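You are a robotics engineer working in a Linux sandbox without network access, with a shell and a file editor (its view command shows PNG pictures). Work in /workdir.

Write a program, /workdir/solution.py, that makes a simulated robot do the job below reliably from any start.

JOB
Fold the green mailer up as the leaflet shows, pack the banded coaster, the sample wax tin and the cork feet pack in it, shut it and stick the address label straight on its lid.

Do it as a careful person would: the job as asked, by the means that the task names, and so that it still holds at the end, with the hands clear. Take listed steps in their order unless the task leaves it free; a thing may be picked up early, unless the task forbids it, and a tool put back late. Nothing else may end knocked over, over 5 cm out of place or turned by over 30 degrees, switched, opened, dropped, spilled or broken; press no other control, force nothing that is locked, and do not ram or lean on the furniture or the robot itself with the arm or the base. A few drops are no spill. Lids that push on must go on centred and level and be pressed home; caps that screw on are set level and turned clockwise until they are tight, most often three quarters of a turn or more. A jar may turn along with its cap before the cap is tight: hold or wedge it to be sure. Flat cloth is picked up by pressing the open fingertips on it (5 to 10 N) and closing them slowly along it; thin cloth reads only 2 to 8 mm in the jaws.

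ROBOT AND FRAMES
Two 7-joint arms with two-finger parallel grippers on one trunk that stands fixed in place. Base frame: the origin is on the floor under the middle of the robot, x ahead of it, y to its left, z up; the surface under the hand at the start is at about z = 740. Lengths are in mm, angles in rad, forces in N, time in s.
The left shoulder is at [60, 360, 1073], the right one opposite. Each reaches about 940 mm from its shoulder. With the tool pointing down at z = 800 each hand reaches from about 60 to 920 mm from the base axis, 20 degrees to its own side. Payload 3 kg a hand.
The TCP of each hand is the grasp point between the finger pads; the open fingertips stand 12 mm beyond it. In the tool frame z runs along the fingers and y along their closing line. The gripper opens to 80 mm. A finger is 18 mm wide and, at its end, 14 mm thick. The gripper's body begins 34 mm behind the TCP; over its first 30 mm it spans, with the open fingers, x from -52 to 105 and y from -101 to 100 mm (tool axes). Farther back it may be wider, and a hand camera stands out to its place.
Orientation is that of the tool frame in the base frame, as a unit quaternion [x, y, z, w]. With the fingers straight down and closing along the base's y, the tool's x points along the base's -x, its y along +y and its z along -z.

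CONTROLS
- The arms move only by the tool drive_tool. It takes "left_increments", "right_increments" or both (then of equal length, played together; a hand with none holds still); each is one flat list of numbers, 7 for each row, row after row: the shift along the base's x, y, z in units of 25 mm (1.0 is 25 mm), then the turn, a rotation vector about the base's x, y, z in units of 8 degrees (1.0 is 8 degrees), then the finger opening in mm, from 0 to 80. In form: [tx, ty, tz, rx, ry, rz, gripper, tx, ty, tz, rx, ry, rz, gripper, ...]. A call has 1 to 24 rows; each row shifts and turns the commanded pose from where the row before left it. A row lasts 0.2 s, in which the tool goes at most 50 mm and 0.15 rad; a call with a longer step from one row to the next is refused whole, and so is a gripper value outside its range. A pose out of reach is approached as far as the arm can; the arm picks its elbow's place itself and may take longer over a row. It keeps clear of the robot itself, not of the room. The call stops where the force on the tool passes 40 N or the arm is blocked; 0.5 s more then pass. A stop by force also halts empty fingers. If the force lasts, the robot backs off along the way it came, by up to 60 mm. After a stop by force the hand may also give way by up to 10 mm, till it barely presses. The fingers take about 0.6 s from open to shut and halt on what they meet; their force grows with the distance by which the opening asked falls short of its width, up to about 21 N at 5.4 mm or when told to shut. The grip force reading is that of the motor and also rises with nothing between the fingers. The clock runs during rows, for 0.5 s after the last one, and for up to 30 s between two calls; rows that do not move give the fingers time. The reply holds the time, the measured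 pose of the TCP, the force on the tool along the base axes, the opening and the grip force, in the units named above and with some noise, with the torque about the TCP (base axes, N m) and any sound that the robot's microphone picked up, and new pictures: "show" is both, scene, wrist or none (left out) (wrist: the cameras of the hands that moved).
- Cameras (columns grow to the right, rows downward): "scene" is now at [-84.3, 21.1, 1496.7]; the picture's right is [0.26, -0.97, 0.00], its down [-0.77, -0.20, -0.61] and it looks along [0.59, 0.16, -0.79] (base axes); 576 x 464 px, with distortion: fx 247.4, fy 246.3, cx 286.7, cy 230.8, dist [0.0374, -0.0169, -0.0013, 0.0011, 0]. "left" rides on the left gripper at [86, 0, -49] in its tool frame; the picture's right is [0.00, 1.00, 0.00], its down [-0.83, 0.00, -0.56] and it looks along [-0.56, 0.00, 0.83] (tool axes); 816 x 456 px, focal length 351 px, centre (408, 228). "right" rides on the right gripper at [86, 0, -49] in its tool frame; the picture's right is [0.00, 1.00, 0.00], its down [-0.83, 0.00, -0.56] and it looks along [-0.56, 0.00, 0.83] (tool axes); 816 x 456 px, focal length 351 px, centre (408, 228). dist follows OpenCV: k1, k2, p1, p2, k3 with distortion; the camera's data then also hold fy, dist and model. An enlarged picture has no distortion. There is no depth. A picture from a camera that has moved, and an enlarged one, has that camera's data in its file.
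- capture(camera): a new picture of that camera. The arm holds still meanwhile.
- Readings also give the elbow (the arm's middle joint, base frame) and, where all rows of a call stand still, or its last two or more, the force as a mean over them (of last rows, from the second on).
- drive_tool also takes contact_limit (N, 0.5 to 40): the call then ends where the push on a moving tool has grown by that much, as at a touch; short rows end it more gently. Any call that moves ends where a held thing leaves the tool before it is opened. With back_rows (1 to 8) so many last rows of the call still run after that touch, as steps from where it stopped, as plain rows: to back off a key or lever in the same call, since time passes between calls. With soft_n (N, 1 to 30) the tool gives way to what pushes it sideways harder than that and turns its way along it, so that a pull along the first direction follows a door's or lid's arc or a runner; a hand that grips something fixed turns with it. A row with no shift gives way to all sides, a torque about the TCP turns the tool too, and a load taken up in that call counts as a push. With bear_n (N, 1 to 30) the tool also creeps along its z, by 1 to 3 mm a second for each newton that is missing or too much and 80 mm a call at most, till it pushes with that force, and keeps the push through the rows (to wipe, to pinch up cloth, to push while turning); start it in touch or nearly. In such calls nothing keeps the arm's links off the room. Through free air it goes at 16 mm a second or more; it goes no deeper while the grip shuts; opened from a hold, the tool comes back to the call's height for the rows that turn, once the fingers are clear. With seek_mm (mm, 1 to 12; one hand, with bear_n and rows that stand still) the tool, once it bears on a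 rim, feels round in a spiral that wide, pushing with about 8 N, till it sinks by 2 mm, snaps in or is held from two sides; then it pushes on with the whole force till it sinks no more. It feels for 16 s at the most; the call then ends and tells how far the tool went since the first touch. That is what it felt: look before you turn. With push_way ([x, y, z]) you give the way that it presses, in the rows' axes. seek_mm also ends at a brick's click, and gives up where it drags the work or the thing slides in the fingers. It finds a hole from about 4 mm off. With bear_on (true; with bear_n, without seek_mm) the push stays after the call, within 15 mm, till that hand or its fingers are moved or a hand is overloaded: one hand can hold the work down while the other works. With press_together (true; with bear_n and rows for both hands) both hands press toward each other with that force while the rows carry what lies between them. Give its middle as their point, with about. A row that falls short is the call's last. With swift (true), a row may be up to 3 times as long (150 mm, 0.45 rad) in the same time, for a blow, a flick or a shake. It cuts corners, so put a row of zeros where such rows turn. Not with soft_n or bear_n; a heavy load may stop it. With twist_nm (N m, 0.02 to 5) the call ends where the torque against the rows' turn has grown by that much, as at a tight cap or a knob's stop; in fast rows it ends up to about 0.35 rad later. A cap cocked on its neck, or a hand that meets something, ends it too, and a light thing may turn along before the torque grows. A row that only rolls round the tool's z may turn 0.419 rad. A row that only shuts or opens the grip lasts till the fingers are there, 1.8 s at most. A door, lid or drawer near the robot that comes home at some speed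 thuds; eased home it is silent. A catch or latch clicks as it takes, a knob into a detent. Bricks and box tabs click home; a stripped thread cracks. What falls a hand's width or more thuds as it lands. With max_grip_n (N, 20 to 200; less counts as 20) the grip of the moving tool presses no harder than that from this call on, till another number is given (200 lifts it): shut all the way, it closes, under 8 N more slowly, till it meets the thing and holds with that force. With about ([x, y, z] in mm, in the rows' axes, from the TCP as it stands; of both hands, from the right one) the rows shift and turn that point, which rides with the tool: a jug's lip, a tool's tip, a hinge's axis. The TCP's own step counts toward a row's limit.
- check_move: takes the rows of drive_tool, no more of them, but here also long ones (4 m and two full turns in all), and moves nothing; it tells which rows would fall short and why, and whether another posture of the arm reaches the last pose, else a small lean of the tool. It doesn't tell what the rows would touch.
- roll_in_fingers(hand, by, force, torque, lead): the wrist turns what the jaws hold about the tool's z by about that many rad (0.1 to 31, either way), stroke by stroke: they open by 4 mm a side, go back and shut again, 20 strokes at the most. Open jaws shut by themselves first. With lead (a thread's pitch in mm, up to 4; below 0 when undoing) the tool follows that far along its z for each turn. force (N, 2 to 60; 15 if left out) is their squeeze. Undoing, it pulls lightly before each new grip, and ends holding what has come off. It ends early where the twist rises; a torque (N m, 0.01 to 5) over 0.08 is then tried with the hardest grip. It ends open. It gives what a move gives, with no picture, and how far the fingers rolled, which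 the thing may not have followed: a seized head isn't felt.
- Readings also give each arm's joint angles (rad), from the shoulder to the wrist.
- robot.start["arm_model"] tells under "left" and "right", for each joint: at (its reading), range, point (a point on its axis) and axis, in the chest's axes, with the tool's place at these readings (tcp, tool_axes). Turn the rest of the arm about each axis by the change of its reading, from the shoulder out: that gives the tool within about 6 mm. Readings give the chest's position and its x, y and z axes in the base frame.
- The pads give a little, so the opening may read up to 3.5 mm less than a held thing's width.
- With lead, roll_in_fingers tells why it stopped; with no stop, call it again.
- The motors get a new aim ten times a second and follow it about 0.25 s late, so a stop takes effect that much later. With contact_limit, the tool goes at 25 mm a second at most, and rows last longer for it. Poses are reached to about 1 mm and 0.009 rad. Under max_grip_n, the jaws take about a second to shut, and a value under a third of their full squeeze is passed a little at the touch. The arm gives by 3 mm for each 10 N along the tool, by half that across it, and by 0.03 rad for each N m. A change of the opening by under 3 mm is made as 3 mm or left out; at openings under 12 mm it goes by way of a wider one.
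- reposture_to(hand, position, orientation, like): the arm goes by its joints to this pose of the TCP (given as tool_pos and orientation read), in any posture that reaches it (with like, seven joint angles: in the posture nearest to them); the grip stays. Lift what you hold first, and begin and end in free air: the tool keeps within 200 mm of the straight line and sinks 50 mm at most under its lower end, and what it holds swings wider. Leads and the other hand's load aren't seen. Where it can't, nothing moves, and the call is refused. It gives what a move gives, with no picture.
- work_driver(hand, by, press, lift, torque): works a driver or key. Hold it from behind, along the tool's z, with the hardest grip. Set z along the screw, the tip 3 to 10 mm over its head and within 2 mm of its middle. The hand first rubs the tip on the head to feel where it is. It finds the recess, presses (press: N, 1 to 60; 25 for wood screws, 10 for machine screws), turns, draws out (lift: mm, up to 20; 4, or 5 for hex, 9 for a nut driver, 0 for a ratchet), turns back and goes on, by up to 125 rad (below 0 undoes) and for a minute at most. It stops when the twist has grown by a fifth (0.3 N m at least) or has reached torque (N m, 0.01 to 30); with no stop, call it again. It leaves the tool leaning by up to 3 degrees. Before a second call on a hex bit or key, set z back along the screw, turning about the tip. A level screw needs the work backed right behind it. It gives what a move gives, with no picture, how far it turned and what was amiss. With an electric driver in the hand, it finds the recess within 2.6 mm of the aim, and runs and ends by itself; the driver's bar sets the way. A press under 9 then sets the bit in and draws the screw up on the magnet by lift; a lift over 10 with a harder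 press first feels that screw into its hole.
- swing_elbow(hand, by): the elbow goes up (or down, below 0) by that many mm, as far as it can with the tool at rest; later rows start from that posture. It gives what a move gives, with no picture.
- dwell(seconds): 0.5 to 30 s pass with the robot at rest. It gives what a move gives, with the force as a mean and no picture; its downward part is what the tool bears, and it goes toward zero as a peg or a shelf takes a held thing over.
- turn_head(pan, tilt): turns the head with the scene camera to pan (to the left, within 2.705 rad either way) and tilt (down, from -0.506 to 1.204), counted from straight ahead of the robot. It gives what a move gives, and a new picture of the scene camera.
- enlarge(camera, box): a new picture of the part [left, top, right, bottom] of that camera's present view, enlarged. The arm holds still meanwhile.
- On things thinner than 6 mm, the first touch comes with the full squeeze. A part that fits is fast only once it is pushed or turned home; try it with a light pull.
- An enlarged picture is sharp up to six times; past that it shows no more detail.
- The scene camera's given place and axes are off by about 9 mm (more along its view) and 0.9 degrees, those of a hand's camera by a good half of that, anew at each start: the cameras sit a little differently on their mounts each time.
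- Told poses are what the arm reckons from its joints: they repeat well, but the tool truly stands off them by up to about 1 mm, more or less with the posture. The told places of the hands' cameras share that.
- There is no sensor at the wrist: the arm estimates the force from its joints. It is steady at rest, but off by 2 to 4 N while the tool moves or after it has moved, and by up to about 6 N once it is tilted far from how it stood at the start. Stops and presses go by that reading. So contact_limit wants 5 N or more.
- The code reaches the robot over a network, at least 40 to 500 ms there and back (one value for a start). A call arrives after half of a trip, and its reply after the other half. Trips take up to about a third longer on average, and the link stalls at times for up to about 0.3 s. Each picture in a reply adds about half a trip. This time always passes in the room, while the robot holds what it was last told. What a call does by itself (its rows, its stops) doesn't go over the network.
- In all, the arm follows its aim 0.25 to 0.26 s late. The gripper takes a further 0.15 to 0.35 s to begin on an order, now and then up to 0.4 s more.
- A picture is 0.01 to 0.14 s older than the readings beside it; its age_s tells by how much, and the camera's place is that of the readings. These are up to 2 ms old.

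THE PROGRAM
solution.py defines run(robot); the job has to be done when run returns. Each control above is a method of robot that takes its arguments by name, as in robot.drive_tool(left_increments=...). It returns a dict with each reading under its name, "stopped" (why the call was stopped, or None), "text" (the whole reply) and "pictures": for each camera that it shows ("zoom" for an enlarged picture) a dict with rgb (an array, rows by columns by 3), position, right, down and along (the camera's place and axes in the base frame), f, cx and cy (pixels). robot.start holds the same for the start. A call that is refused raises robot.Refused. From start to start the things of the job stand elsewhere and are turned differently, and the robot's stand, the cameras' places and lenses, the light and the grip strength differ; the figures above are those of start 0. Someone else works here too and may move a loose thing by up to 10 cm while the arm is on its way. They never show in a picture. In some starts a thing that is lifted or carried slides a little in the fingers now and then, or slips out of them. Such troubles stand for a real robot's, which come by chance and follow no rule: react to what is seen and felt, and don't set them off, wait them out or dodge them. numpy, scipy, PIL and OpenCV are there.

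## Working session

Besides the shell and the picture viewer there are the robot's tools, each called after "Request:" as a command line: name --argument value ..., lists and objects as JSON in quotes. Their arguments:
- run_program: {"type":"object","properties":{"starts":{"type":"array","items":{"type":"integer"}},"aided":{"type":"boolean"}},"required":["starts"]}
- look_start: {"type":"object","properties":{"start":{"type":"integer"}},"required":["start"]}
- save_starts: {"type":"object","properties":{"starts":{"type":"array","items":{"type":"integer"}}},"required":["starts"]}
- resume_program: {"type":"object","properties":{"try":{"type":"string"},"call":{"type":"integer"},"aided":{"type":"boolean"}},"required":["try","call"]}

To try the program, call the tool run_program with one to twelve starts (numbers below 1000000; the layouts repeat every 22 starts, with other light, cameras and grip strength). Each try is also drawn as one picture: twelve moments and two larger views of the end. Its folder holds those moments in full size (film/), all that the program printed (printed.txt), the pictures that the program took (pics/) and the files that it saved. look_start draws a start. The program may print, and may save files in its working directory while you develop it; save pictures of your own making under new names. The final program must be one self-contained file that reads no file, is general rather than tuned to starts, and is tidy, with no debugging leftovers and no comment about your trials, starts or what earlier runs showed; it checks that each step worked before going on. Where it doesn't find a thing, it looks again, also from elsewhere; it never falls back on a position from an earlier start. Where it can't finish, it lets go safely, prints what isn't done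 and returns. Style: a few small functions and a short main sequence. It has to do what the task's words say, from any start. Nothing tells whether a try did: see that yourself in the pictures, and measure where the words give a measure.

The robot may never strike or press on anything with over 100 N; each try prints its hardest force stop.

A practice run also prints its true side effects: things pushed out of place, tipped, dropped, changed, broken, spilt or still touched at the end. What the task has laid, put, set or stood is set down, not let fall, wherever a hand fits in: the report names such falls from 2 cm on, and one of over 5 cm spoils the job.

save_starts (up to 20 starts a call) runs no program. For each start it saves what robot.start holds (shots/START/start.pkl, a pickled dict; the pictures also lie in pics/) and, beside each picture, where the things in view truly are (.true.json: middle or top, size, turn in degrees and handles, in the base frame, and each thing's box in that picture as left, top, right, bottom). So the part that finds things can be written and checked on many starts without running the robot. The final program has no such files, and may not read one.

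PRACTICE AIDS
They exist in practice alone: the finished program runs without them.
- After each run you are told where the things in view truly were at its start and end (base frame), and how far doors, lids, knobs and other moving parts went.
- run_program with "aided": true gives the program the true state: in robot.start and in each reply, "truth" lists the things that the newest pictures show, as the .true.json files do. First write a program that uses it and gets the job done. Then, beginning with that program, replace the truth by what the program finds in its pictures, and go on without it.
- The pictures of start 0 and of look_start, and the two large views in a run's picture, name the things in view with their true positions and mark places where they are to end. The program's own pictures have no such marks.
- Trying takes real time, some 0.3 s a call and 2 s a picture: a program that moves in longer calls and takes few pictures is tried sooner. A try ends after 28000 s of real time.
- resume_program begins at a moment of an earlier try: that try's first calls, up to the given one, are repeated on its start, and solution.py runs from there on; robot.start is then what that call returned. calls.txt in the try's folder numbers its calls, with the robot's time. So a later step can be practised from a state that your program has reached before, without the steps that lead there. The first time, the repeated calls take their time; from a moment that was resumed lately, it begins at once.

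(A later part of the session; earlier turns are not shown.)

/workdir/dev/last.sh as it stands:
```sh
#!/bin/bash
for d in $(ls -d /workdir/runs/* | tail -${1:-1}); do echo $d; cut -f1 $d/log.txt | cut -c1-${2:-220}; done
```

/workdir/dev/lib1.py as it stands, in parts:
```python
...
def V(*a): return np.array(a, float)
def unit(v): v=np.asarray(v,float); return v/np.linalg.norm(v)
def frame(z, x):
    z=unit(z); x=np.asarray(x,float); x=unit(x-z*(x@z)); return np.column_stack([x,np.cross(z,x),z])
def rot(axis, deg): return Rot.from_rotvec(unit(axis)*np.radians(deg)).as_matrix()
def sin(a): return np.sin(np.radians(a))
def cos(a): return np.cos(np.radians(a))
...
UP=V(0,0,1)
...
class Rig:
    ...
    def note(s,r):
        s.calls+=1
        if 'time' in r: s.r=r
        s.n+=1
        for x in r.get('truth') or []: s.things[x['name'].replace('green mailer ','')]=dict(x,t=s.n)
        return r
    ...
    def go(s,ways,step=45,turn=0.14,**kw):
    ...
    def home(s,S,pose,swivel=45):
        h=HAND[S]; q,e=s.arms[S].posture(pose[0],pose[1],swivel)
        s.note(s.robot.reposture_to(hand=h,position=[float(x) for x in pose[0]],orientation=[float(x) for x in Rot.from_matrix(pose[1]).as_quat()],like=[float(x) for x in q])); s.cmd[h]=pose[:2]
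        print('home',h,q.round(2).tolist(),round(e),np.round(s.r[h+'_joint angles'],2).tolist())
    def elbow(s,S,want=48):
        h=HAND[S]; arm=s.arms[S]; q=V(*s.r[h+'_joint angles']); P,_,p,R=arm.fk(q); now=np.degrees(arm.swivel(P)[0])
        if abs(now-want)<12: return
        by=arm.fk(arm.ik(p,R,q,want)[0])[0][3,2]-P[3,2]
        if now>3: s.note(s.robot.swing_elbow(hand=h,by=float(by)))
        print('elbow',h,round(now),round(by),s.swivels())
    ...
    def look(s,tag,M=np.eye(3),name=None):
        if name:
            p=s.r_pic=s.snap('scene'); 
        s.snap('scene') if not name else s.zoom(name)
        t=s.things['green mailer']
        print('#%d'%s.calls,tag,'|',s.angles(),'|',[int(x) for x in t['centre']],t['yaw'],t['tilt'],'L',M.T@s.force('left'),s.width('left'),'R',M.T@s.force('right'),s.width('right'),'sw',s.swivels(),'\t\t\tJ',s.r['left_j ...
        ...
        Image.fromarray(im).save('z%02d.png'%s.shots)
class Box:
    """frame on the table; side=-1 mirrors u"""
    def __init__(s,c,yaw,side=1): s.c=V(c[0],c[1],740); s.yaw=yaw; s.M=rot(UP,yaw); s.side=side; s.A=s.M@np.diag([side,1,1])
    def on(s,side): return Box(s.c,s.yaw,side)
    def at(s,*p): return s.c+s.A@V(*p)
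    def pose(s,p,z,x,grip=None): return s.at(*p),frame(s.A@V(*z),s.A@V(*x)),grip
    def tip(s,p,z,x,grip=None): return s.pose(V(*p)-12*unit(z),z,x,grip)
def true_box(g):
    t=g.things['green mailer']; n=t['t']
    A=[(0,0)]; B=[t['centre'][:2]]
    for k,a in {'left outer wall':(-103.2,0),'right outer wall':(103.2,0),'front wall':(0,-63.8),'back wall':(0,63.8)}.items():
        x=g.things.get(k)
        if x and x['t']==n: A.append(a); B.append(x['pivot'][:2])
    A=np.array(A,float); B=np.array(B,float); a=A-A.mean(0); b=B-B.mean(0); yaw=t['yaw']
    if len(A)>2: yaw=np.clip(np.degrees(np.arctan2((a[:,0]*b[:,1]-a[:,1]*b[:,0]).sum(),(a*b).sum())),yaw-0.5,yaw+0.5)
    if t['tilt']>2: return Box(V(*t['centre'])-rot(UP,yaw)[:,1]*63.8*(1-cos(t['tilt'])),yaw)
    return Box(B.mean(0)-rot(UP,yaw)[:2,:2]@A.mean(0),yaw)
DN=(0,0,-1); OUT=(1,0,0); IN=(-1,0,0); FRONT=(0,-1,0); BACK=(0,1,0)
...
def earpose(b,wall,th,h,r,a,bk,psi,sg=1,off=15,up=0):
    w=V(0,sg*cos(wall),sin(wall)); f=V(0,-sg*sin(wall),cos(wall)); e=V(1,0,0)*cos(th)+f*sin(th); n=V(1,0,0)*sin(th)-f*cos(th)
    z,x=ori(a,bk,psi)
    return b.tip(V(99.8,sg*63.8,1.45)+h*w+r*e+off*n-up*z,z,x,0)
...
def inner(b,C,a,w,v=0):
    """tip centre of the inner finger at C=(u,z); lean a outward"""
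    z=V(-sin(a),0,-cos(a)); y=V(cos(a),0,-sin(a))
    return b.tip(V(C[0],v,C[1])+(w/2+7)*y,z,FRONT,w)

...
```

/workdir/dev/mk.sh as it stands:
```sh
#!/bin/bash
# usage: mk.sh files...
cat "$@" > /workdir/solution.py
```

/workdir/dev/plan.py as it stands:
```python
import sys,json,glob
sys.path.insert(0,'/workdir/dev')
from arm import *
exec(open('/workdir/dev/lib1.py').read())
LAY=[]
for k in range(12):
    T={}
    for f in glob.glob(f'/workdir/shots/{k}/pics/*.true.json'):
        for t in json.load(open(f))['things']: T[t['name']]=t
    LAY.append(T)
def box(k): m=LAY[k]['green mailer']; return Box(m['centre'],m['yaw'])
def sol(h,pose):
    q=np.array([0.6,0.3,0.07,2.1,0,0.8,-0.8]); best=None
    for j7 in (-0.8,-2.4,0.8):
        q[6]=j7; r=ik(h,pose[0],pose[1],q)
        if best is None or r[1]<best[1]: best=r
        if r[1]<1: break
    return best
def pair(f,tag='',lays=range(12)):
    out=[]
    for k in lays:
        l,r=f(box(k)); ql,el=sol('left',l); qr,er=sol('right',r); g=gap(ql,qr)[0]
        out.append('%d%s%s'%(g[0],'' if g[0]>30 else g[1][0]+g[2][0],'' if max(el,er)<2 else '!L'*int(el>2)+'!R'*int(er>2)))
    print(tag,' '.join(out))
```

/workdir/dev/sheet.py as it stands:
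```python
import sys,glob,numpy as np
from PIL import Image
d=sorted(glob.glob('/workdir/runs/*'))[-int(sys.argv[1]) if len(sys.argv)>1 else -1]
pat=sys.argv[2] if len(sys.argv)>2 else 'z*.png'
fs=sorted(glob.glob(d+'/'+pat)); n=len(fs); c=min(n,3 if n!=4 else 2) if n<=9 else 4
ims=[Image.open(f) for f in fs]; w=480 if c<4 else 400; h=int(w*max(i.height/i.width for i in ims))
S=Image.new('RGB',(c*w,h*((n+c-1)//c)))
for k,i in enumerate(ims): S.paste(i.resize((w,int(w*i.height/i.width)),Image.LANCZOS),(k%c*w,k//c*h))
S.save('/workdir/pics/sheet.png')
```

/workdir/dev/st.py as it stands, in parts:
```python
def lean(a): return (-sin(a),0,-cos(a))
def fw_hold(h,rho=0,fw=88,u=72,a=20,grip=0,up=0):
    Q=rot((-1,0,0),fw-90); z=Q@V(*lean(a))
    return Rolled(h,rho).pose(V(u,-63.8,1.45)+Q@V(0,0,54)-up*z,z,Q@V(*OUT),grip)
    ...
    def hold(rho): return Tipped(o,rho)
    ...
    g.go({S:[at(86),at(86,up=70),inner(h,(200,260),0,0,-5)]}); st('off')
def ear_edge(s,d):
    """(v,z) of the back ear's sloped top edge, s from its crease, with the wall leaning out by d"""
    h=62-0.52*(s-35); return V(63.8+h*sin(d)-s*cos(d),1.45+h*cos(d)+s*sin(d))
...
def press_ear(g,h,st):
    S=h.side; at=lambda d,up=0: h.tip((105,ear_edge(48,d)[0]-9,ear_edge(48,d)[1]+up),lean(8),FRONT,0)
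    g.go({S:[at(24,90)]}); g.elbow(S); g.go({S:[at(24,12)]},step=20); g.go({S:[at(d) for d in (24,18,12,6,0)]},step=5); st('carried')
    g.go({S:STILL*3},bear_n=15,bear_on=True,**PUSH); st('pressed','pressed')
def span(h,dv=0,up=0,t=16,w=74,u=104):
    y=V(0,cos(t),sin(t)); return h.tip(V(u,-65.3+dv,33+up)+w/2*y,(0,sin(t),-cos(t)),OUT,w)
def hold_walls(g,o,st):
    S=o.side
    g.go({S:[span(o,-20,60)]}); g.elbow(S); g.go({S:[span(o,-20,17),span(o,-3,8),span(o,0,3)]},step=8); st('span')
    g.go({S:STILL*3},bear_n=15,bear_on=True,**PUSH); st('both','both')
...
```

```bash
cd /workdir; ls runs | tail -12; ls runs/064_start1 runs/064_start1/film; cat runs/064_start1/log.txt | cut -f1 | cut -c1-220; cat runs/064_start1/calls.txt | tail -50 | cut -c1-100; ls start0 start0/pics; cat dev/geo.py dev/arm.py dev/data.py
```

```text
065_start5
066_start0
066_start11
066_start2
066_start23
066_start25
066_start28
066_start30
066_start32
066_start4
066_start7
066_start9
runs/064_start1:
calls.txt
film
film.png
log.txt
pics
printed.txt
solution.py
z01.png
z02.png
z03.png

runs/064_start1/film:
00_42s.png
01_50s.png
02_59s.png
03_70s.png
04_79s.png
05_91s.png
06_98s.png
07_111s.png
08_127s.png
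09_141s.png
10_152s.png
11_163s.png
SHORT left [ -3.7   0.5 -11.1] 1 [ 1.8 -0.8 -1.7  2.2 -0.9  1.1 -0.3]
#4 off | BW=62 FW=10 | [465, 76, 811] -99.0 69 L [ 0.8 -0.2  0. ] 0.0 R [ 0.3 -0.6  2.7] 2.3 sw [45, 32] 
#7 pin | BW=74 FW=21 | [430, 81, 804] -99.0 75 L [ 0.1  0.1 -0.4] 0.0 R [-0.6  0.8  5.6] 2.4 sw [44, 41] 
#9 t=125 dv=-34 | BW=121 FW=-4 | [481, 73, 797] -99.0 121 L [-0.2 -0.   0.2] 0.0 R [-0.6 -3.8  6.5] 2.4 sw [44, 52] 
#11 t=135 dv=-30 | BW=131 FW=-16 TF=1 | [492, 71, 790] -99.0 132 L [-0.2 -0.  -0.1] 0.0 R [0.4 0.6 8.7] 2.4 sw [44, 51] 
#13 limit | BW=132 FW=-16 TF=1 | [493, 71, 789] -99.0 132 L [-0.4 -0.1 -0.1] 0.0 R [-0.7  0.9  9.8] 2.4 sw [44, 51] 
#15 75 | BW=77 FW=-2 | [450, 78, 811] -99.0 80 L [-0.5  0.1 -0.2] 0.0 R [ 0.8 -0.2  0.6] 2.3 sw [44, 27] 
#17 down | BW=60 FW=87 ROW=1 | [411, 84, 745] -99.0 3 L [ 0.2 -1.3  0.2] 0.0 R [-0.8 -0.5  5.8] 2.2 sw [44, 35] 
#19 FW120 | BW=61 FW=118 | [414, 85, 744] -99.0 2 L [-1.3  0.2  0.6] 0.0 R [-0.5 -1.1  2.7] 2.3 sw [44, 55] 
#21 free | BW=64 FW=67 | [424, 82, 741] -99.0 0 L [ 0.2 -1.1  0.1] 0.0 R [-0.8  1.3  0.8] 56.4 sw [44, 18] 
elbow right 9 -98 [44, 48]
#26 held | BW=63 FW=87 | [425, 79, 742] -100.0 0 L [-0.4 -0.7  1.6] 0.0 R [-0.7 -1.1  1.7] 2.7 sw [44, 54] 
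#29 F149 | BW=64 FW=87 | [424, 79, 742] -100.0 0 L [-0.9  0.2 -1.1] 0.0 R [ 0.1 -3.1  0.2] 2.7 sw [40, 54] 
#32 rel | FW=87 LFE=86 | [425, 79, 742] -100.0 0 L [ 0.2 -1.2 -1.1] 0.0 R [ 0.1 -0.7  0.8] 2.7 sw [39, 54] 
elbow left 63 61 [49, 54]
#37 behind | FW=87 | [425, 80, 742] -100.0 0 L [-1.7 -0.6  1.2] 0.0 R [ 1.9 -1.1  2.8] 2.7 sw [47, 54] 
#45 B152 | BW=64 FW=87 LBE=141 LFE=86 | [425, 79, 742] -100.0 0 L [-2.4 -1.6 -0.7] 0.0 R [-0.1  0.4  3.4] 2.7 sw [25, 54] 
#49 rel | FW=87 LBE=81 LFE=86 | [425, 80, 742] -100.0 0 L [-0.3  0.2 -0.9] 0.0 R [-0.8  0.9  1.1] 2.7 sw [31, 54] 
#53 free | LBE=81 LFE=86 | [426, 75, 741] -101.0 0 L [0.4 0.8 0.2] 0.0 R [-0.9 -0.7  0.7] 44.5 sw [40, 53] 
elbow left -4 -115 [-4, 53]
#57 held | BW=63 FW=87 LBE=81 LFE=86 | [428, 76, 741] -101.0 0 L [-1.8 -2.7  6.7] 2.8 R [-1.4  0.5  0.5] 44.5 sw [4, 53] 
elbow left 4 -125 [-54, 53]
#61 F149 | BW=64 FW=88 LBE=81 LFE=86 RFE=150 | [428, 76, 742] -101.0 0 L [-0.4 -2.2  8.5] 2.8 R [1.4 2.2 3.8] 0.0 sw [-54, 43] 
#64 rel | BW=64 FW=88 LBE=81 LFE=86 RFE=87 | [428, 76, 742] -101.0 0 L [-1.1 -1.   7.4] 2.8 R [0.6 1.1 1.6] 0.0 sw [-54, 39] 
NOTE 65 ['stopped in row 11 (right hand): the force on the tool passed its limit at 40 N (the readings are from after the stop); the commanded pose is now the m']
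#67 ABORT | BW=64 FW=88 LBE=81 RFE=87 | [428, 76, 742] -101.0 0 L [-0.5  0.5  0.4] 2.8 R [-0.6  3.6  3. ] 10.0 sw [-54, 54] 
51 79.2 s drive_tool
52 79.3 s capture
53 84.1 s drive_tool
54 84.2 s capture
55 85.4 s drive_tool
56 87.2 s swing_elbow
57 90.0 s drive_tool
58 91.0 s drive_tool
59 91.1 s capture
60 93.1 s drive_tool
61 98.1 s drive_tool
62 98.2 s capture
63 102.8 s dwell
64 105.6 s drive_tool
65 105.7 s capture
66 108.5 s drive_tool
67 109.7 s swing_elbow
68 110.9 s drive_tool
69 111.0 s capture
70 111.1 s enlarge
71 112.5 s drive_tool
72 113.7 s drive_tool
73 115.1 s drive_tool
74 116.3 s drive_tool
75 117.5 s drive_tool
76 118.4 s drive_tool
77 119.2 s drive_tool
78 119.3 s capture
79 124.0 s dwell
80 126.7 s drive_tool
81 126.8 s capture
82 126.9 s enlarge
83 128.5 s drive_tool
84 131.3 s drive_tool
85 133.3 s drive_tool
86 133.4 s capture
87 137.8 s drive_tool
88 140.6 s drive_tool
89 141.6 s drive_tool
90 141.7 s capture
91 144.9 s swing_elbow
92 146.8 s drive_tool
93 151.8 s drive_tool
94 151.9 s capture
95 156.5 s dwell
96 159.3 s drive_tool
97 159.4 s capture
98 162.3 s drive_tool
99 162.3 s capture
100 162.5 s enlarge
start0:
pics

start0/pics:
000_left.json
000_left.png
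000_right.json
000_right.png
000_scene.json
000_scene.png
exec(open('/workdir/dev/plan.py').read())
def fill(poly,step=5):
    P=np.array(poly,float); pts=[]
    for a,b in zip(P,np.roll(P,-1,0)):
        n=int(np.linalg.norm(b-a)/3)+1; pts+=[a+(b-a)*k/n for k in range(n)]
    c=P.astype(np.float32)
    pts+=[(x,y) for x in np.arange(P[:,0].min(),P[:,0].max(),step) for y in np.arange(P[:,1].min(),P[:,1].max(),step) if cv2.pointPolygonTest(c,(x,y),False)>0]
    return np.c_[np.array(pts),np.full(len(pts),1.45)]
def rect(u0,u1,v0,v1): return [(u0,v0),(u1,v0),(u1,v1),(u0,v1)]
# name: parent, pivot, axis, outline
PAN={'base':(None,None,None,rect(-103,103,-63.8,63.8)),
 'FW':('base',(0,-63.8),(-1,0),rect(-100.5,100.5,-130.2,-63.8)),'BW':('base',(0,63.8),(1,0),rect(-100.5,100.5,63.8,131.7)),
 'L':('BW',(0,131.7),(1,0),rect(-92.3,92.3,131.7,256.1)),'T':('L',(0,256.1),(1,0),[(-87.5,256),(87.5,256),(87.5,298),(80,312),(66,317.5),(-66,317.5),(-80,312),(-87.5,298)])}
for s,k in ((1,'R'),(-1,'L')):
    m=lambda P:[(s*u,v) for u,v in P]; ear=[(99.8,67.5),(157,67.5),(159.8,70.5),(159.8,113),(135,126),(99.8,128.5)]
    PAN[k+'FE']=('FW',(s*99.8,0),(0,-s),m([(u,-v) for u,v in ear])); PAN[k+'BE']=('BW',(s*99.8,0),(0,-s),m(ear))
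    PAN[k+'OW']=('base',(s*103.2,0),(0,-s),m(rect(103.2,170.2,-65.5,65.5))); PAN[k+'WT']=(k+'OW',(s*170.2,0),(0,-s),m(rect(170.2,177.2,-61.5,61.5)))
    PAN[k+'IW']=(k+'WT',(s*177.2,0),(0,-s),m([(177.2,-61.5),(243.5,-58.5),(243.5,58.5),(177.2,61.5)]))
    PAN[k+'W']=('L',(s*92.2,0),(0,-s),m([(92.2,134),(105,137),(120,146),(135,163),(150,188),(150,229),(92.2,250)]))
PTS={k:fill(p[3]) for k,p in PAN.items()}
def xf(k,A):
    par,piv,ax,_=PAN[k]
    if par is None: return np.eye(3),np.zeros(3)
    R,t=xf(par,A); Q=rot((*ax,0),A.get(k,0)); p=V(*piv,1.45); return R@Q,t+R@(p-Q@p)
def card(A): return {k:PTS[k]@xf(k,A)[0].T+xf(k,A)[1] for k in PAN}
def parts(w):
    B={'f+':(-9,9,w/2,w/2+14,-10,12),'f-':(-9,9,-w/2-14,-w/2,-10,12),'F+':(-10,10,w/2,w/2+24,-36,-10),'F-':(-10,10,-w/2-24,-w/2,-36,-10),
       'body':(-23,23,-101,101,-60,-35),'Body':(-31,31,-101,101,-103,-60),'block':(-53,-30,-17,17,-86,-47),'cam':(30,110,-15,15,-88,-49)}
    return B
def sdf(P,pose):
    L=(P-pose[0])@pose[1]; out={}
    for k,b in parts(pose[2] or 0).items():
        b=np.array(b,float); d=np.maximum(b[::2]-L,L-b[1::2]); out[k]=np.linalg.norm(np.maximum(d,0),axis=1)+np.minimum(d.max(1),0)
    d=np.c_[np.hypot(L[:,0],L[:,1])-44,np.maximum(L[:,2]+103,-270-L[:,2])]; out['l7']=np.linalg.norm(np.maximum(d,0),axis=1)+np.minimum(d.max(1),0)
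    return out
def near(A,pose,lim=8,skip=()):
    """pose in the box frame"""
    out=[]
    for k,P in card(A).items():
        if k in skip: continue
        d=min((v.min()-1.45,n) for n,v in sdf(P,pose).items())
        if d[0]<lim: out.append('%s/%s %.0f'%(k,d[1],d[0]))
    return out
def corners(pose):
    return np.array([pose[0]+pose[1]@V(x,y,z) for b in parts(pose[2] or 0).values() for x in b[:2] for y in b[2:4] for z in b[4:]])
O=Box((0,0),0); O.c=V(0,0,0)
def solid(t,tent=False):
    a,b,c=t['size']; R=rot(UP,t['yaw']); z0,z1=t['foot_top_z']
    g=np.array([(x,y,z) for x in np.linspace(-a/2,a/2,int(a/10)+2) for y in np.linspace(-b/2,b/2,int(b/10)+2) for z in np.linspace(0,z1-z0,int((z1-z0)/10)+2)])
    if tent: g=g[abs(abs(g[:,1])-(b/2)*(1-g[:,2]/c))<6]
    return g@R.T+V(*t['centre'][:2],z0)
def clutter(k):
    T=LAY[k]; C={}
    if 'mailer leaflet' not in T:
        c=box(k).at(*{0:(257,-10),2:(172,150),3:(257,120),4:(232,180),5:(177,110),6:(157,190),7:(212,60),9:(210,185),10:(192,105),11:(227,210)}[k],0)+V(96,-210,0)
        T['mailer leaflet']=dict(centre=c,size=[420,193,265],yaw=-90,foot_top_z=[740,1005])
    C['leaf']=solid(T['mailer leaflet'],True)
    if 'coaster stand' in T: s=T['coaster stand']; C['coas']=np.r_[solid(s),solid(dict(s,size=[16,96,99],foot_top_z=[740,839]))]
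    for n in ('sample wax tin','cork feet pack'):
        if n in T: C[n[:4]]=solid(T[n])
    for n,t in T.items():
        if 'feeder' in n: C['feed']=solid(t)
    if 'address label' in T: C['label']=solid(dict(T['address label'],size=[110,140,75],foot_top_z=[740,816]))
    return C
CL=[clutter(k) for k in range(12)]
def room(h,f,tag=''):
    """f(box)->pose; least distance of the hand and wrist to the clutter, per layout"""
    out=[]
    for k in range(12):
        pose=f(box(k)); q,e=sol(h,pose); K=caps(h,q); best=(999,'')
        for n,P in CL[k].items():
            best=min(best,(min(v.min() for v in sdf(P,pose).values()),n))
            for c in ('fore','bulge','wrist','l6'):
                a,b,r=K[c]; s=np.clip((P-a)@(b-a)/((b-a)@(b-a)),0,1)[:,None]; best=min(best,(np.linalg.norm(P-a-s*(b-a),axis=1).min()-r,n+c[0].upper()))
        out.append('%d%s%s'%(best[0],best[1] if best[0]<25 else '','!'*int(e>2)))
    print(tag,' '.join(out))
def ori(a,b,psi):
    z=-unit(V(np.tan(np.radians(a)),np.tan(np.radians(b)),1)); return z,V(cos(psi),-sin(psi),0)   # psi 0: camera outward, 90: toward the robot
def shifted(b,du,dv): return Box(b.at(du,dv,0),b.yaw)
import numpy as np,pickle
from scipy.spatial.transform import Rotation as Rot
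AM=pickle.load(open('/workdir/shots/1/start.pkl','rb'))['arm_model']
def _rot(a,t):
    K=np.array([[0,-a[2],a[1]],[a[2],0,-a[0]],[-a[1],a[0],0]]); return np.eye(3)+np.sin(t)*K+(1-np.cos(t))*K@K
MOD={h:dict(at=np.array(m['at']),P=np.array(m['point'])+[0,0,1073],A=np.array(m['axis'])/np.linalg.norm(m['axis'],axis=1)[:,None],tcp=np.array(m['tcp'])+[0,0,1073],T=Rot.from_matrix(np.array(m['tool_axes']).T).as_matrix(),rng=np.array(m['range'])) for h,m in AM.items()}
def fk(h,q):
    m=MOD[h]; R=np.eye(3); t=np.zeros(3); P=[];A=[]
    for p,a,d in zip(m['P'],m['A'],np.array(q)-m['at']):
        P.append(R@p+t); A.append(R@a); Q=_rot(a,d); t=t+R@(p-Q@p); R=R@Q
    return np.array(P),np.array(A),R@m['tcp']+t,R@m['T']
def ik(h,p,R,q0=None,j3=0.07):
    q=np.array([0.6,0.3,j3,2.1,0,0.8,-0.8] if q0 is None else q0,float); m=MOD[h]
    for it in range(100):
        P,A,t,T=fk(h,q); e=np.r_[(p-t)/300,Rot.from_matrix(R@T.T).as_rotvec(),0.05*(j3-q[2])]
        J=np.vstack([np.cross(A,t-P).T/300,A.T,0.05*np.eye(7)[2]])
        d=J.T@np.linalg.solve(J@J.T+1e-4*np.eye(7),e); q=np.clip(q+d*min(1,0.3/max(1e-9,abs(d).max())),*m['rng'].T)
        if abs(d).max()<1e-4: break
    return q,np.linalg.norm(e[:6])*300
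def caps(h,q):
    P,A,t,T=fk(h,q); x,y,z=T.T; f=A[4]*(1 if h=='right' else -1); s=A[5]*(1 if h=='right' else -1); w=P[4]
    return {'elbow':(P[3]-60*A[3],P[3]+60*A[3],60),'fore':(w-310*f,w-210*f,60),'bulge':(w-200*f+80*s,w-20*f+80*s,28),'wrist':(w-10*s,w+70*s,50),
      'l6':(w,t-207*z,45),'l7':(t-270*z,t-130*z,44),'body':(t-70*z-72*y,t-70*z+72*y,33),'cam':(t-68*z+30*x,t-68*z+91*x,20),'fing':(t-15*z-40*y,t-15*z+40*y,18)}
def segd(a,b,c,d):
    t=np.linspace(0,1,13)[:,None]; p=a+(b-a)*t; e=d-c; s=np.clip((p-c)@e/(e@e),0,1)[:,None]; return np.linalg.norm(p-c-s*e,axis=1).min()
def gap(ql,qr,n=1):
    L=caps('left',ql);R=caps('right',qr)
    return sorted((round(segd(a[0],a[1],b[0],b[1])-a[2]-b[2]),k,l) for k,a in L.items() for l,b in R.items())[:n]
import pickle,glob,numpy as np,cv2
SURVEY={}
for f in glob.glob('/workdir/runs/06[56]_start*/survey.pkl'):
    SURVEY[int(f.split('start')[1].split('/')[0])%22]=pickle.load(open(f,'rb'))
SURVEY=dict(sorted(SURVEY.items()))
```

View /workdir/start0/pics/000_scene.png

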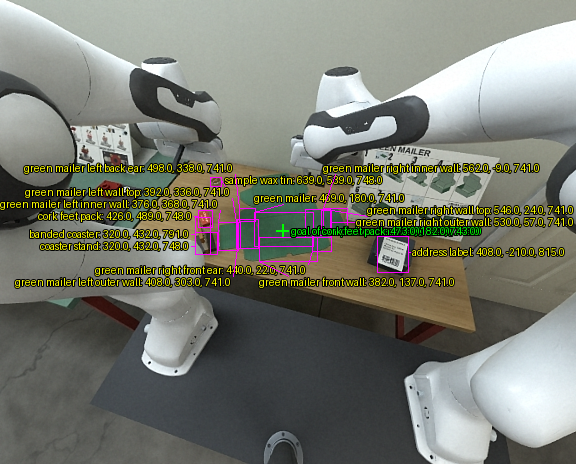

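```bash
cd /workdir; python3 - <<'E'
from PIL import Image
ims=[Image.open('runs/064_start1/z0%d.png'%i) for i in (1,2,3)]
S=Image.new('RGB',(3*576,464))
for k,i in enumerate(ims): S.paste(i.resize((576,464)),(k*576,0))
S.save('pics/sheet.png')
E
cat dev/plan.py; ls pics
```

```text
import sys,json,glob
sys.path.insert(0,'/workdir/dev')
from arm import *
exec(open('/workdir/dev/lib1.py').read())
LAY=[]
for k in range(12):
    T={}
    for f in glob.glob(f'/workdir/shots/{k}/pics/*.true.json'):
        for t in json.load(open(f))['things']: T[t['name']]=t
    LAY.append(T)
def box(k): m=LAY[k]['green mailer']; return Box(m['centre'],m['yaw'])
def sol(h,pose):
    q=np.array([0.6,0.3,0.07,2.1,0,0.8,-0.8]); best=None
    for j7 in (-0.8,-2.4,0.8):
        q[6]=j7; r=ik(h,pose[0],pose[1],q)
        if best is None or r[1]<best[1]: best=r
        if r[1]<1: break
    return best
def pair(f,tag='',lays=range(12)):
    out=[]
    for k in lays:
        l,r=f(box(k)); ql,el=sol('left',l); qr,er=sol('right',r); g=gap(ql,qr)[0]
        out.append('%d%s%s'%(g[0],'' if g[0]>30 else g[1][0]+g[2][0],'' if max(el,er)<2 else '!L'*int(el>2)+'!R'*int(er>2)))
    print(tag,' '.join(out))
a.png
lay.png
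leaf.png
m_scene.png
oth.png
rect.png
sheet.png
```

View /workdir/pics/sheet.png

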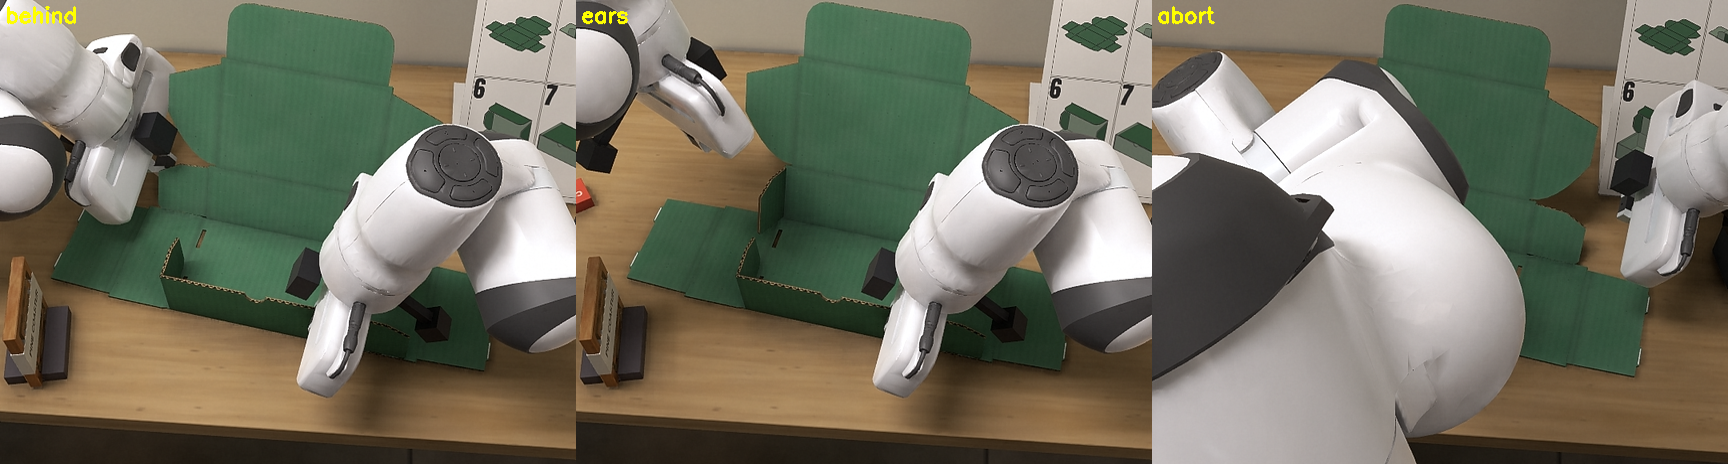

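```bash
cd /workdir; python3 - <<'E'
import re
s=open('dev/lib1.py').read()
a=s.index('class Box:'); b=s.index('def true_box')
s=s[:a]+'''class Box:
    """frame on the table; side=-1 mirrors u"""
    def __init__(s,c,yaw,side=1,M=None):
        s.c=V(c[0],c[1],740 if M is None else c[2]); s.yaw=yaw; s.M=rot(UP,yaw) if M is None else M; s.side=side; s.A=s.M@np.diag([side,1,1])
    def on(s,side): return Box(s.c,s.yaw,side,s.M)
    def tipped(s,rho,u=-172):
        Q=rot(-s.side*s.M[:,1],rho); p=s.at(u,0,0); return Box(p+Q@(s.c-p),s.yaw,s.side,Q@s.M)
    def at(s,*p): return s.c+s.A@V(*p)
    def pose(s,p,z,x,grip=None): return s.at(*p),frame(s.A@V(*z),s.A@V(*x)),grip
    def tip(s,p,z,x,grip=None): return s.pose(V(*p)-12*unit(z),z,x,grip)
'''+s[b:]
s=s.replace("if now>3: s.note(s.robot.swing_elbow(hand=h,by=float(by)))","if now>8: s.note(s.robot.swing_elbow(hand=h,by=float(by)))\n        elif free: s.home(S,s.cmd[h])").replace("def elbow(s,S,want=48):","def elbow(s,S,want=48,free=True):")
open('dev/lib1.py','w').write(s)
s=open('dev/st.py').read()
a=s.index('def fw_hold'); b=s.index('def ear_edge')
s=s[:a]+'''def fw_hold(h,fw=88,grip=0,up=0,u=64,a=0):
    Q=rot((-1,0,0),fw-90); z=Q@V(*lean(a))
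    return h.pose(V(u,-63.8,1.45)+Q@V(0,0,50)-up*z,z,Q@V(*OUT),grip)
def take_fw(g,h):
    g.go({h.side:[fw_hold(h,78,50,90)]}); g.elbow(h.side); g.go({h.side:[fw_hold(h,78,50),fw_hold(h,78,0)]},step=20)
    g.go({h.side:[fw_hold(h,88)]},step=5)
def leave_fw(g,h):
    g.go({h.side:[fw_hold(h,80),(None,None,44),(None,),fw_hold(h,80,44,90)]},step=20)
def park(h): return h.pose((240,-30,260),DN,(1,-1,0))
def tip_up(g,h,rhos,u=-172): g.go({-h.side:[fw_hold(h.tipped(r,u).on(-h.side)) for r in rhos]},step=10)
def ears(g,b,S,st):
    tip_up(g,b.on(S),(7,14,22)); h=b.on(S).tipped(22); st('tipped','tipped')
    F=lambda th,r=45,up=0: earpose(h,88,th,42,r,20,0,30,-1,14,up)
    g.go({S:[F(-12,38,100)]}); g.elbow(S); g.go({S:[F(-12,38)]+[F(t) for t in (15,40,65,90,115,135,149)]},step=12); st('F149','F149'); g.note(g.robot.dwell(seconds=4))
    g.go({S:[F(t) for t in (120,90,65)]+[F(65,up=70)]},step=20); st('rel')
    B=lambda th,psi,a,bk,r,up=0,wall=72: earpose(h,wall,th,36,r,a,bk,psi,1,15,up)
    p=B(-25,0,27,-15,52,wall=66); out=lambda du,dz=0: (p[0]+h.A@V(du,0,dz),p[1],0)
    g.go({S:[h.pose((195,10,130),lean(27),OUT),out(42,50),out(38)]}); g.elbow(S); g.go({S:[out(20)]},step=12); st('behind','behind')
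    for a in ((0,0,27,-15,52),(30,10,27,-15,52),(60,35,22,-12,50),(90,55,20,-8,48),(120,60,20,-5,46),(138,60,20,-5,46),(154,60,20,-5,46)):
        g.go({S:[B(*a)]},step=12)
    st('B152','B152')
    g.note(g.robot.dwell(seconds=4))
    g.go({S:[B(t,60,20,-5,46) for t in (130,100,65)]+[B(65,60,20,-5,46,80)]},step=20); st('rel','ears')
def flap_up(g,b,S,st,piv=-172):
    h=b.on(S); hold=lambda r: fw_hold(h.tipped(r,piv).on(-S))
    def tip(rho,ow,d=120,a=15,w=0): return inner(h,(h.A.T@(h.tipped(rho,piv).at(103.2+d*cos(ow)+9*sin(ow),0,1.5+d*sin(ow)-9*cos(ow))-h.c))[::2],a,w,-5)
    g.go({S:[inner(h,(215,230),8,0,-5),inner(h,(245,200),8,0,-5)]}); g.elbow(S)
    g.go({S:[inner(h,(238,132),15,0,-5)]},step=15); st('by','by')
    for rho,ow in ((22,5),(21,20),(16,35),(8,50),(0,65),(0,80),(0,90)):
        g.go({S:[tip(rho,ow)],-S:[hold(rho)]},step=12)
    st('flap90')
'''+s[b:]
open('dev/st.py','w').write(s)
E
cat > dev/k3.py <<'E'
def main(g):
    b=true_box(g); M=b.M
    def st(tag,name=None): g.look(tag,M,name)
    S=1; o=b.on(-1)
    g.home(-1,fw_hold(o,78,50,170))
    take_fw(g,o); st('held'); b=true_box(g)
    ears(g,b,1,st); h=b; o=b.on(-1)
    flap_up(g,b,S,st)
    g.note(g.robot.dwell(seconds=3))
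    g.go({S:[inner(h,(135,120),15,0,-5),inner(h,(180,105),15,0,-5),inner(h,(215,160),15,0,-5)]},step=20); st('flap')
    g.go({-S:[fw_hold(o,80),(None,None,44),(None,),fw_hold(o,80,44,70)]},step=20); st('free'); b=true_box(g); h=b.on(S); o=b.on(-S); print(b.c,b.yaw)
    press_ear(g,h,st); b=true_box(g); h=b.on(S); o=b.on(-S); print(b.c,b.yaw)
    hold_walls(g,o,st)
    g.go({S:[h.tip((110,0,150),lean(10),FRONT,0)]},step=20); st('off','off')
E
dev/mk.sh dev/lib1.py dev/st.py dev/k3.py
```

```text
(no output)
```

Request:
resume_program --try "064_start1" --call 85 --aided true

```text
start 1: the program ran to its end; ended at 219 s after 68 calls; force stops 0; side effects: pk box front is still touched; pk box left front ear is still touched; picture: runs/067_start1/film.png
truly, at the start (base frame, mm): green mailer middle [410.0, 85.0, 741.0], turned -99.0 degrees; banded coaster middle [322.0, 318.0, 791.0], turned -90.0 degrees; green mailer inside top [414.0, 84.0, 743.0], turned -99.0 degrees; sample wax tin middle [341.0, 425.0, 748.0], turned -175.0 degrees; cork feet pack middle [503.0, 432.0, 748.0], turned 126.0 degrees; address label middle [426.0, -325.0, 815.0], turned -77.0 degrees; green mailer left inner wall middle [443.0, 292.0, 741.0], turned to 0.0 degrees (shut 90.0, open 0.0); green mailer left wall top middle [437.0, 257.0, 741.0], turned to 0.0 degrees (shut 90.0, open 0.0); coaster stand middle [322.0, 318.0, 748.0], turned -80.0 degrees; green mailer tuck flap middle [693.0, 40.0, 741.0], turned to -0.0 degrees (shut 90.0, open 0.0); green mailer right lid wing middle [584.0, -61.0, 741.0], turned to 0.0 degrees (shut 90.0, open 0.0); green mailer left outer wall middle [432.0, 220.0, 741.0], turned to 0.0 degrees (shut 90.0,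 open 0.0); green mailer lid middle [601.0, 55.0, 741.0], turned to -0.0 degrees (shut 90.0, open 0.0); green mailer left front ear middle [335.0, 227.0, 741.0], turned to -0.0 degrees (shut 90.0, open 0.0); green mailer left back ear middle [525.0, 197.0, 741.0], turned to 0.0 degrees (shut 90.0, open 0.0); mailer leaflet middle [650.0, -335.0, 873.0], turned -94.0 degrees
truly, at the end (base frame, mm): green mailer middle [459.0, 57.0, 753.0], turned -115.0 degrees; banded coaster middle [322.0, 318.0, 791.0], turned -90.0 degrees; green mailer inside top [462.0, 56.0, 756.0], turned -115.0 degrees; sample wax tin middle [341.0, 425.0, 748.0], turned -175.0 degrees; address label middle [426.0, -325.0, 815.0], turned -77.0 degrees; green mailer left front ear middle [418.0, 186.0, 775.0], turned to 90.0 degrees (shut 90.0, open 0.0); green mailer right lid wing middle [479.0, -82.0, 895.0], turned to 0.3 degrees (shut 90.0, open 0.0); green mailer front wall middle [372.0, 97.0, 747.0], turned to 19.1 degrees (shut 90.0, open 0.0); green mailer right back ear middle [449.0, -56.0, 800.0], turned to 77.0 degrees (shut 90.0, open 0.0); green mailer left outer wall middle [516.0, 181.0, 754.0], turned to 0.0 degrees (shut 90.0, open 0.0); green mailer left wall top middle [532.0, 215.0, 754.0], turned to 0.9 degrees (shut 90.0, open 0.0); green mailer left back ear middle [537.0, 136.0, 800.0], turned to 80.8 degrees (shut 90.0, open 0.0); green mailer lid middle [528.0, 25.0, 894.0], turned to -0.2 degrees (shut 90.0, open 0.0); green mailer right outer wall middle [401.0, -66.0, 759.0], turned to 10.6 degrees (shut 90.0, open 0.0); green mailer right front ear middle [334.0, 3.0, 775.0], turned to 87.2 degrees (shut 90.0, open 0.0); green mailer right wall top middle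 [384.0, -99.0, 766.0], turned to 0.8 degrees (shut 90.0, open 0.0)
truly, parts that move: green mailer left inner wall turns from 90 (shut) to 0 (open) degrees: 0 at the start, 0 to 4.4 on the way, 1.1 at the end; green mailer left wall top turns from 90 (shut) to 0 (open) degrees: 0 at the start, 0 to 5.2 on the way, 0.9 at the end; green mailer tuck flap turns from 90 (shut) to 0 (open) degrees: -0 at the start, -0 to 0.8 on the way, 0.8 at the end; green mailer right lid wing turns from 90 (shut) to 0 (open) degrees: 0 at the start, 0 to 0.4 on the way, 0.3 at the end; green mailer left outer wall turns from 90 (shut) to 0 (open) degrees: 0 at the start, -0.2 to 14.2 on the way, 0 at the end; green mailer lid turns from 90 (shut) to 0 (open) degrees: -0 at the start, -0.2 to 8.4 on the way, -0.2 at the end; green mailer left front ear turns from 90 (shut) to 0 (open) degrees: -0 at the start, -0 to 148.8 on the way, 90 at the end; green mailer left back ear turns from 90 (shut) to 0 (open) degrees: 0 at the start, 0 to 141.4 on the way, 80.8 at the end
```

```bash
cd /workdir; dev/last.sh; python3 dev/sheet.py
```

```text
/workdir/runs/067_start1
home left [1.54, -0.91, -1.02, 2.91, -1.12, 0.96, -0.32] 0 [1.5, -0.85, -0.97, 2.92, -1.07, 0.91, -0.35]
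elbow left 26 -74 [26, 53]
#7 held | BW=63 FW=87 LBE=81 | [427, 76, 742] -101.0 0 L [ 0.2 -0.7 -0.7] 2.6 R [ 0.1 -0.1  0.8] 44.5 sw [2, 53] 
#10 tipped | BW=63 FW=81 LBE=81 LIW=4 LOW=12 LWT=5 | [429, 86, 799] -101.0 23 L [-0.3 -1.7 -0.9] 2.6 R [-0.4  0.1  2.2] 44.5 sw [22, 53] 
#14 F149 | BW=63 FW=80 LBE=81 LOW=13 LWT=5 RFE=151 | [429, 87, 798] -101.0 23 L [-1.7 -1.2 -0.2] 2.6 R [0.6 1.1 2.8] 0.0 sw [21, 39] 
#17 rel | FW=80 LBE=81 LIW=4 LOW=13 LWT=5 RFE=88 | [429, 86, 798] -101.0 23 L [-0.7 -0.5  0. ] 2.6 R [-0.6  0.2  2.8] 0.0 sw [21, 39] 
#21 behind | FW=80 LBE=81 LOW=13 LWT=5 RFE=88 | [429, 86, 798] -101.0 23 L [-1.  -0.9 -0.7] 2.6 R [ 2.2 -0.2  2. ] 0.0 sw [21, 46] 
#30 B152 | BW=73 FW=80 LBE=81 LOW=14 RBE=134 RFE=88 | [429, 86, 796] -101.0 23 L [-0.5 -2.  -1.1] 2.6 R [-0.9  0.6  3.7] 0.0 sw [21, 42] 
#34 rel | FW=79 LBE=81 LOW=14 LWT=4 RBE=69 RFE=88 | [429, 86, 797] -101.0 23 L [-1.2 -1.9 -0.4] 2.6 R [-0.5 -0.5  1.3] 0.0 sw [21, 40] 
#38 by | BW=69 FW=80 LBE=81 LIW=4 LOW=13 LWT=4 RFE=88 | [429, 86, 797] -101.0 23 L [-0.2 -1.7 -0.4] 2.6 R [-0.9  0.3  2.4] 0.0 sw [21, 46] 
#46 flap90 | FW=88 LBE=81 LWT=1 RBE=87 RFE=89 RIW=5 ROW=84 RWT=6 | [429, 77, 742] -100.0 0 L [-0.9 -1.7  1.6] 2.6 R [ 0.1 -1.1 -0.6] 0.0 sw [2, 42] 
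#49 flap | BW=66 FW=88 LBE=81 LIW=1 LWT=1 RFE=87 RIW=1 RWT=1 | [428, 77, 742] -100.0 0 L [-1.3 -1.4  0.8] 2.6 R [-0.8  0.9  0.8] 0.0 sw [2, 46] 
#51 free | FW=67 LBE=81 LWT=1 RBE=77 RFE=87 RIW=1 ROW=44 RWT=1 | [428, 77, 741] -101.0 0 L [ 0.1 -0.4 -0.7] 43.9 R [1.  0.2 1.3] 0.0 sw [2, 46] 
[427.7  77.3 740. ] -100.83389977032877
#55 carried | BW=88 FW=67 LBE=81 RBE=77 RFE=87 RIW=1 ROW=19 RWT=1 | [428, 77, 741] -101.0 0 L [ 0.2 -0.1 -0.3] 43.9 R [0.4 1.8 6.6] 0.0 sw [2, 38] 
#58 pressed | BW=90 FW=67 LBE=81 RBE=77 RFE=87 RIW=1 ROW=13 RWT=1 | [428, 77, 741] -101.0 0 L [ 0.  -0.2 -0.2] 43.9 R [ 1.4 -1.6 11.7] 0.0 sw [2, 38] 
[427.9  77.1 740. ] -100.98978702363334
home left [1.82, -0.78, -1.63, 2.79, -1.67, 0.74, -0.16] 0 [1.83, -0.74, -1.63, 2.79, -1.65, 0.71, -0.15]
elbow left 0 -108 [43, 38]
#62 span | BW=92 FW=29 LBE=81 LFE=99 RBE=82 RFE=87 RWT=1 | [455, 61, 741] -113.0 0 L [-4.1 -5.7  4.4] 74.2 R [ 6.2  0.4 14. ] 0.0 sw [45, 38] 
#65 both | BW=92 FW=23 LBE=81 LFE=99 RBE=83 RFE=87 RWT=1 | [456, 61, 742] -113.0 0 L [-4.6 -5.8  4.2] 74.3 R [ 5.5  0.7 13.7] 0.0 sw [46, 38] 
SHORT right [  0.6   0.1 -10.6] 1 [-0.8  0.7  1.4  2.5 -1.   0.7  1.6]
#68 off | FW=19 LBE=81 LFE=90 LWT=1 RBE=77 RFE=87 ROW=11 | [459, 57, 753] -115.0 11 L [-0.1 -0.8  0.7] 74.0 R [-0.7 -1.6  0.8] 0.0 sw [47, 38] 
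```

View /workdir/pics/sheet.png

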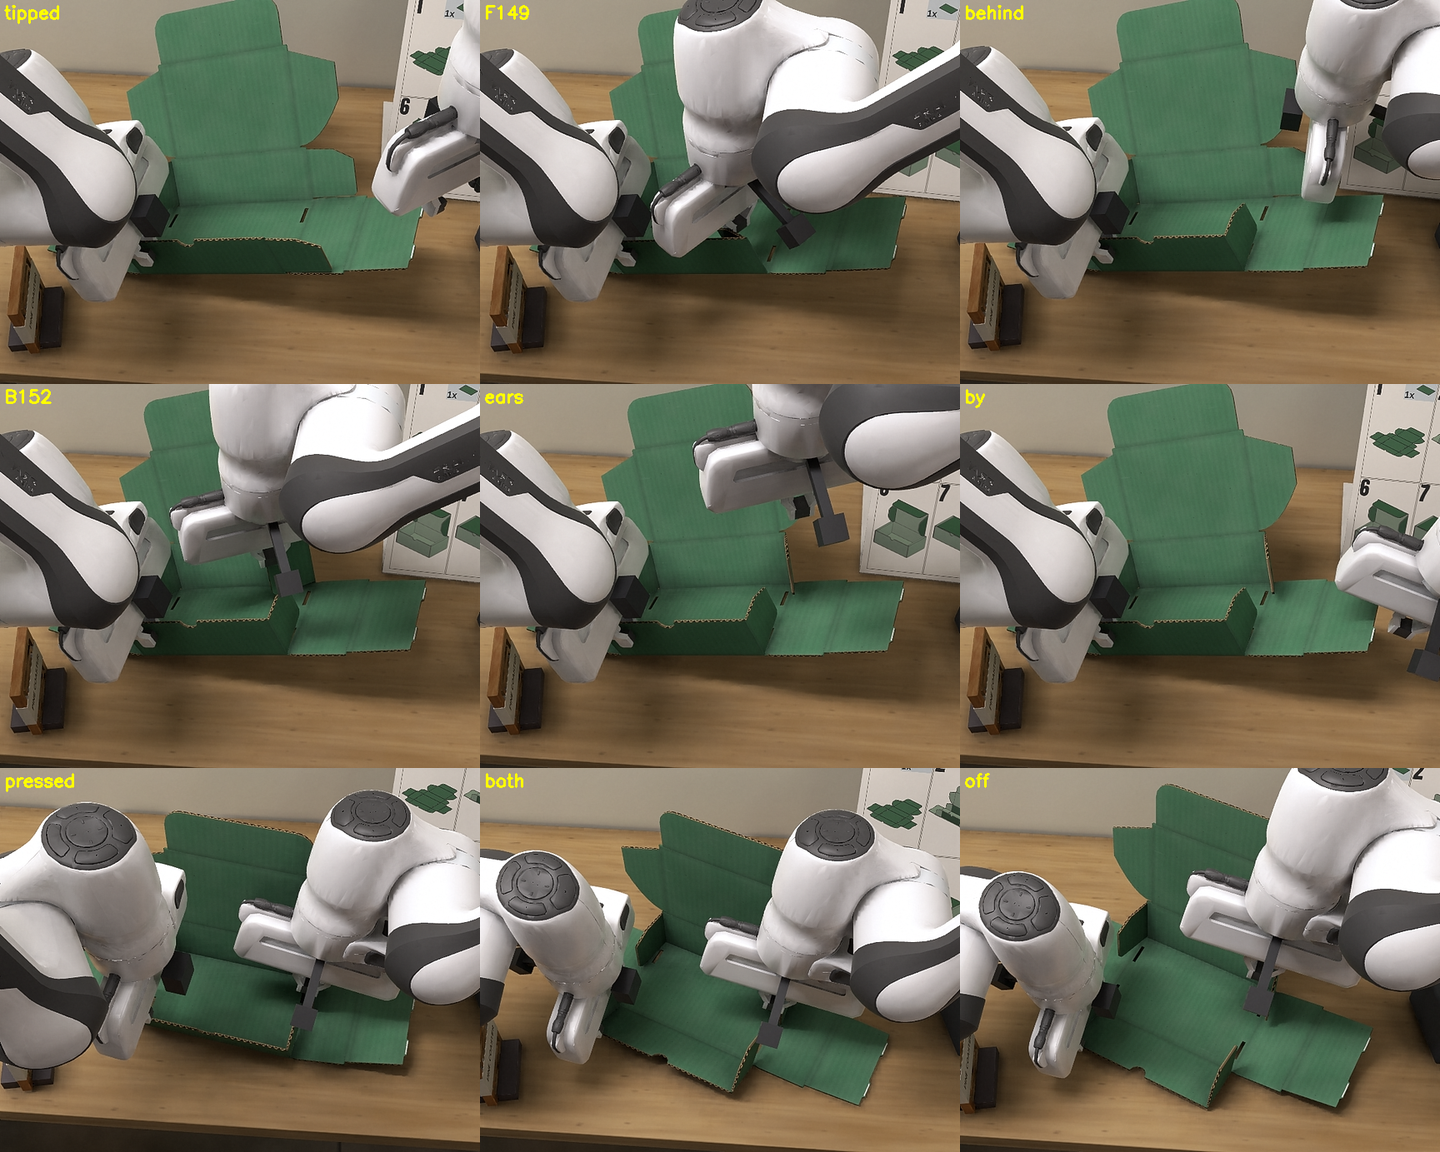

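```bash
cd /workdir; sed -n '130,142p' runs/067_start1/calls.txt; python3 - <<'E'
s=open('dev/st.py').read()
s=s.replace("lean(8),FRONT,0)\n    g.go({S:[at(24,90)]})","lean(-3),FRONT,0)\n    g.go({S:[at(24,90)]})")
s=s.replace("g.go({S:[span(o,-20,60)]}); g.elbow(S); g.go({S:[span(o,-20,17),span(o,-3,8),span(o,0,3)]},step=8); st('span')","g.go({S:[span(o,-33,70)]}); g.elbow(S); g.go({S:[span(o,-33,22)]},step=10); st('s1','s1'); g.go({S:[span(o,-15,20),span(o,-3,10),span(o,0,4)]},step=6); st('span','span')")
open('dev/st.py','w').write(s)
E
cat > dev/k4.py <<'E'
def main(g):
    b=true_box(g); M=b.M
    def st(tag,name=None): g.look(tag,M,name)
    S=1; h=b.on(S); o=b.on(-S); print(b.c,b.yaw)
    g.home(-1,span(o,-33,90))
    press_ear(g,h,st); b=true_box(g); h=b.on(S); o=b.on(-S); print(b.c,b.yaw)
    hold_walls(g,o,st)
    g.go({S:[h.tip((110,0,150),lean(10),FRONT,0)]},step=20); st('off','off')
E
dev/mk.sh dev/lib1.py dev/st.py dev/k4.py
```

```text
130 191.1 s drive_tool
131 191.2 s capture
132 194.8 s dwell
133 197.2 s drive_tool
134 197.3 s capture
135 199.9 s drive_tool
136 200.0 s capture
137 202.0 s drive_tool
138 204.1 s drive_tool
139 206.9 s drive_tool
140 207.0 s capture
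141 208.2 s drive_tool
142 208.3 s capture
```

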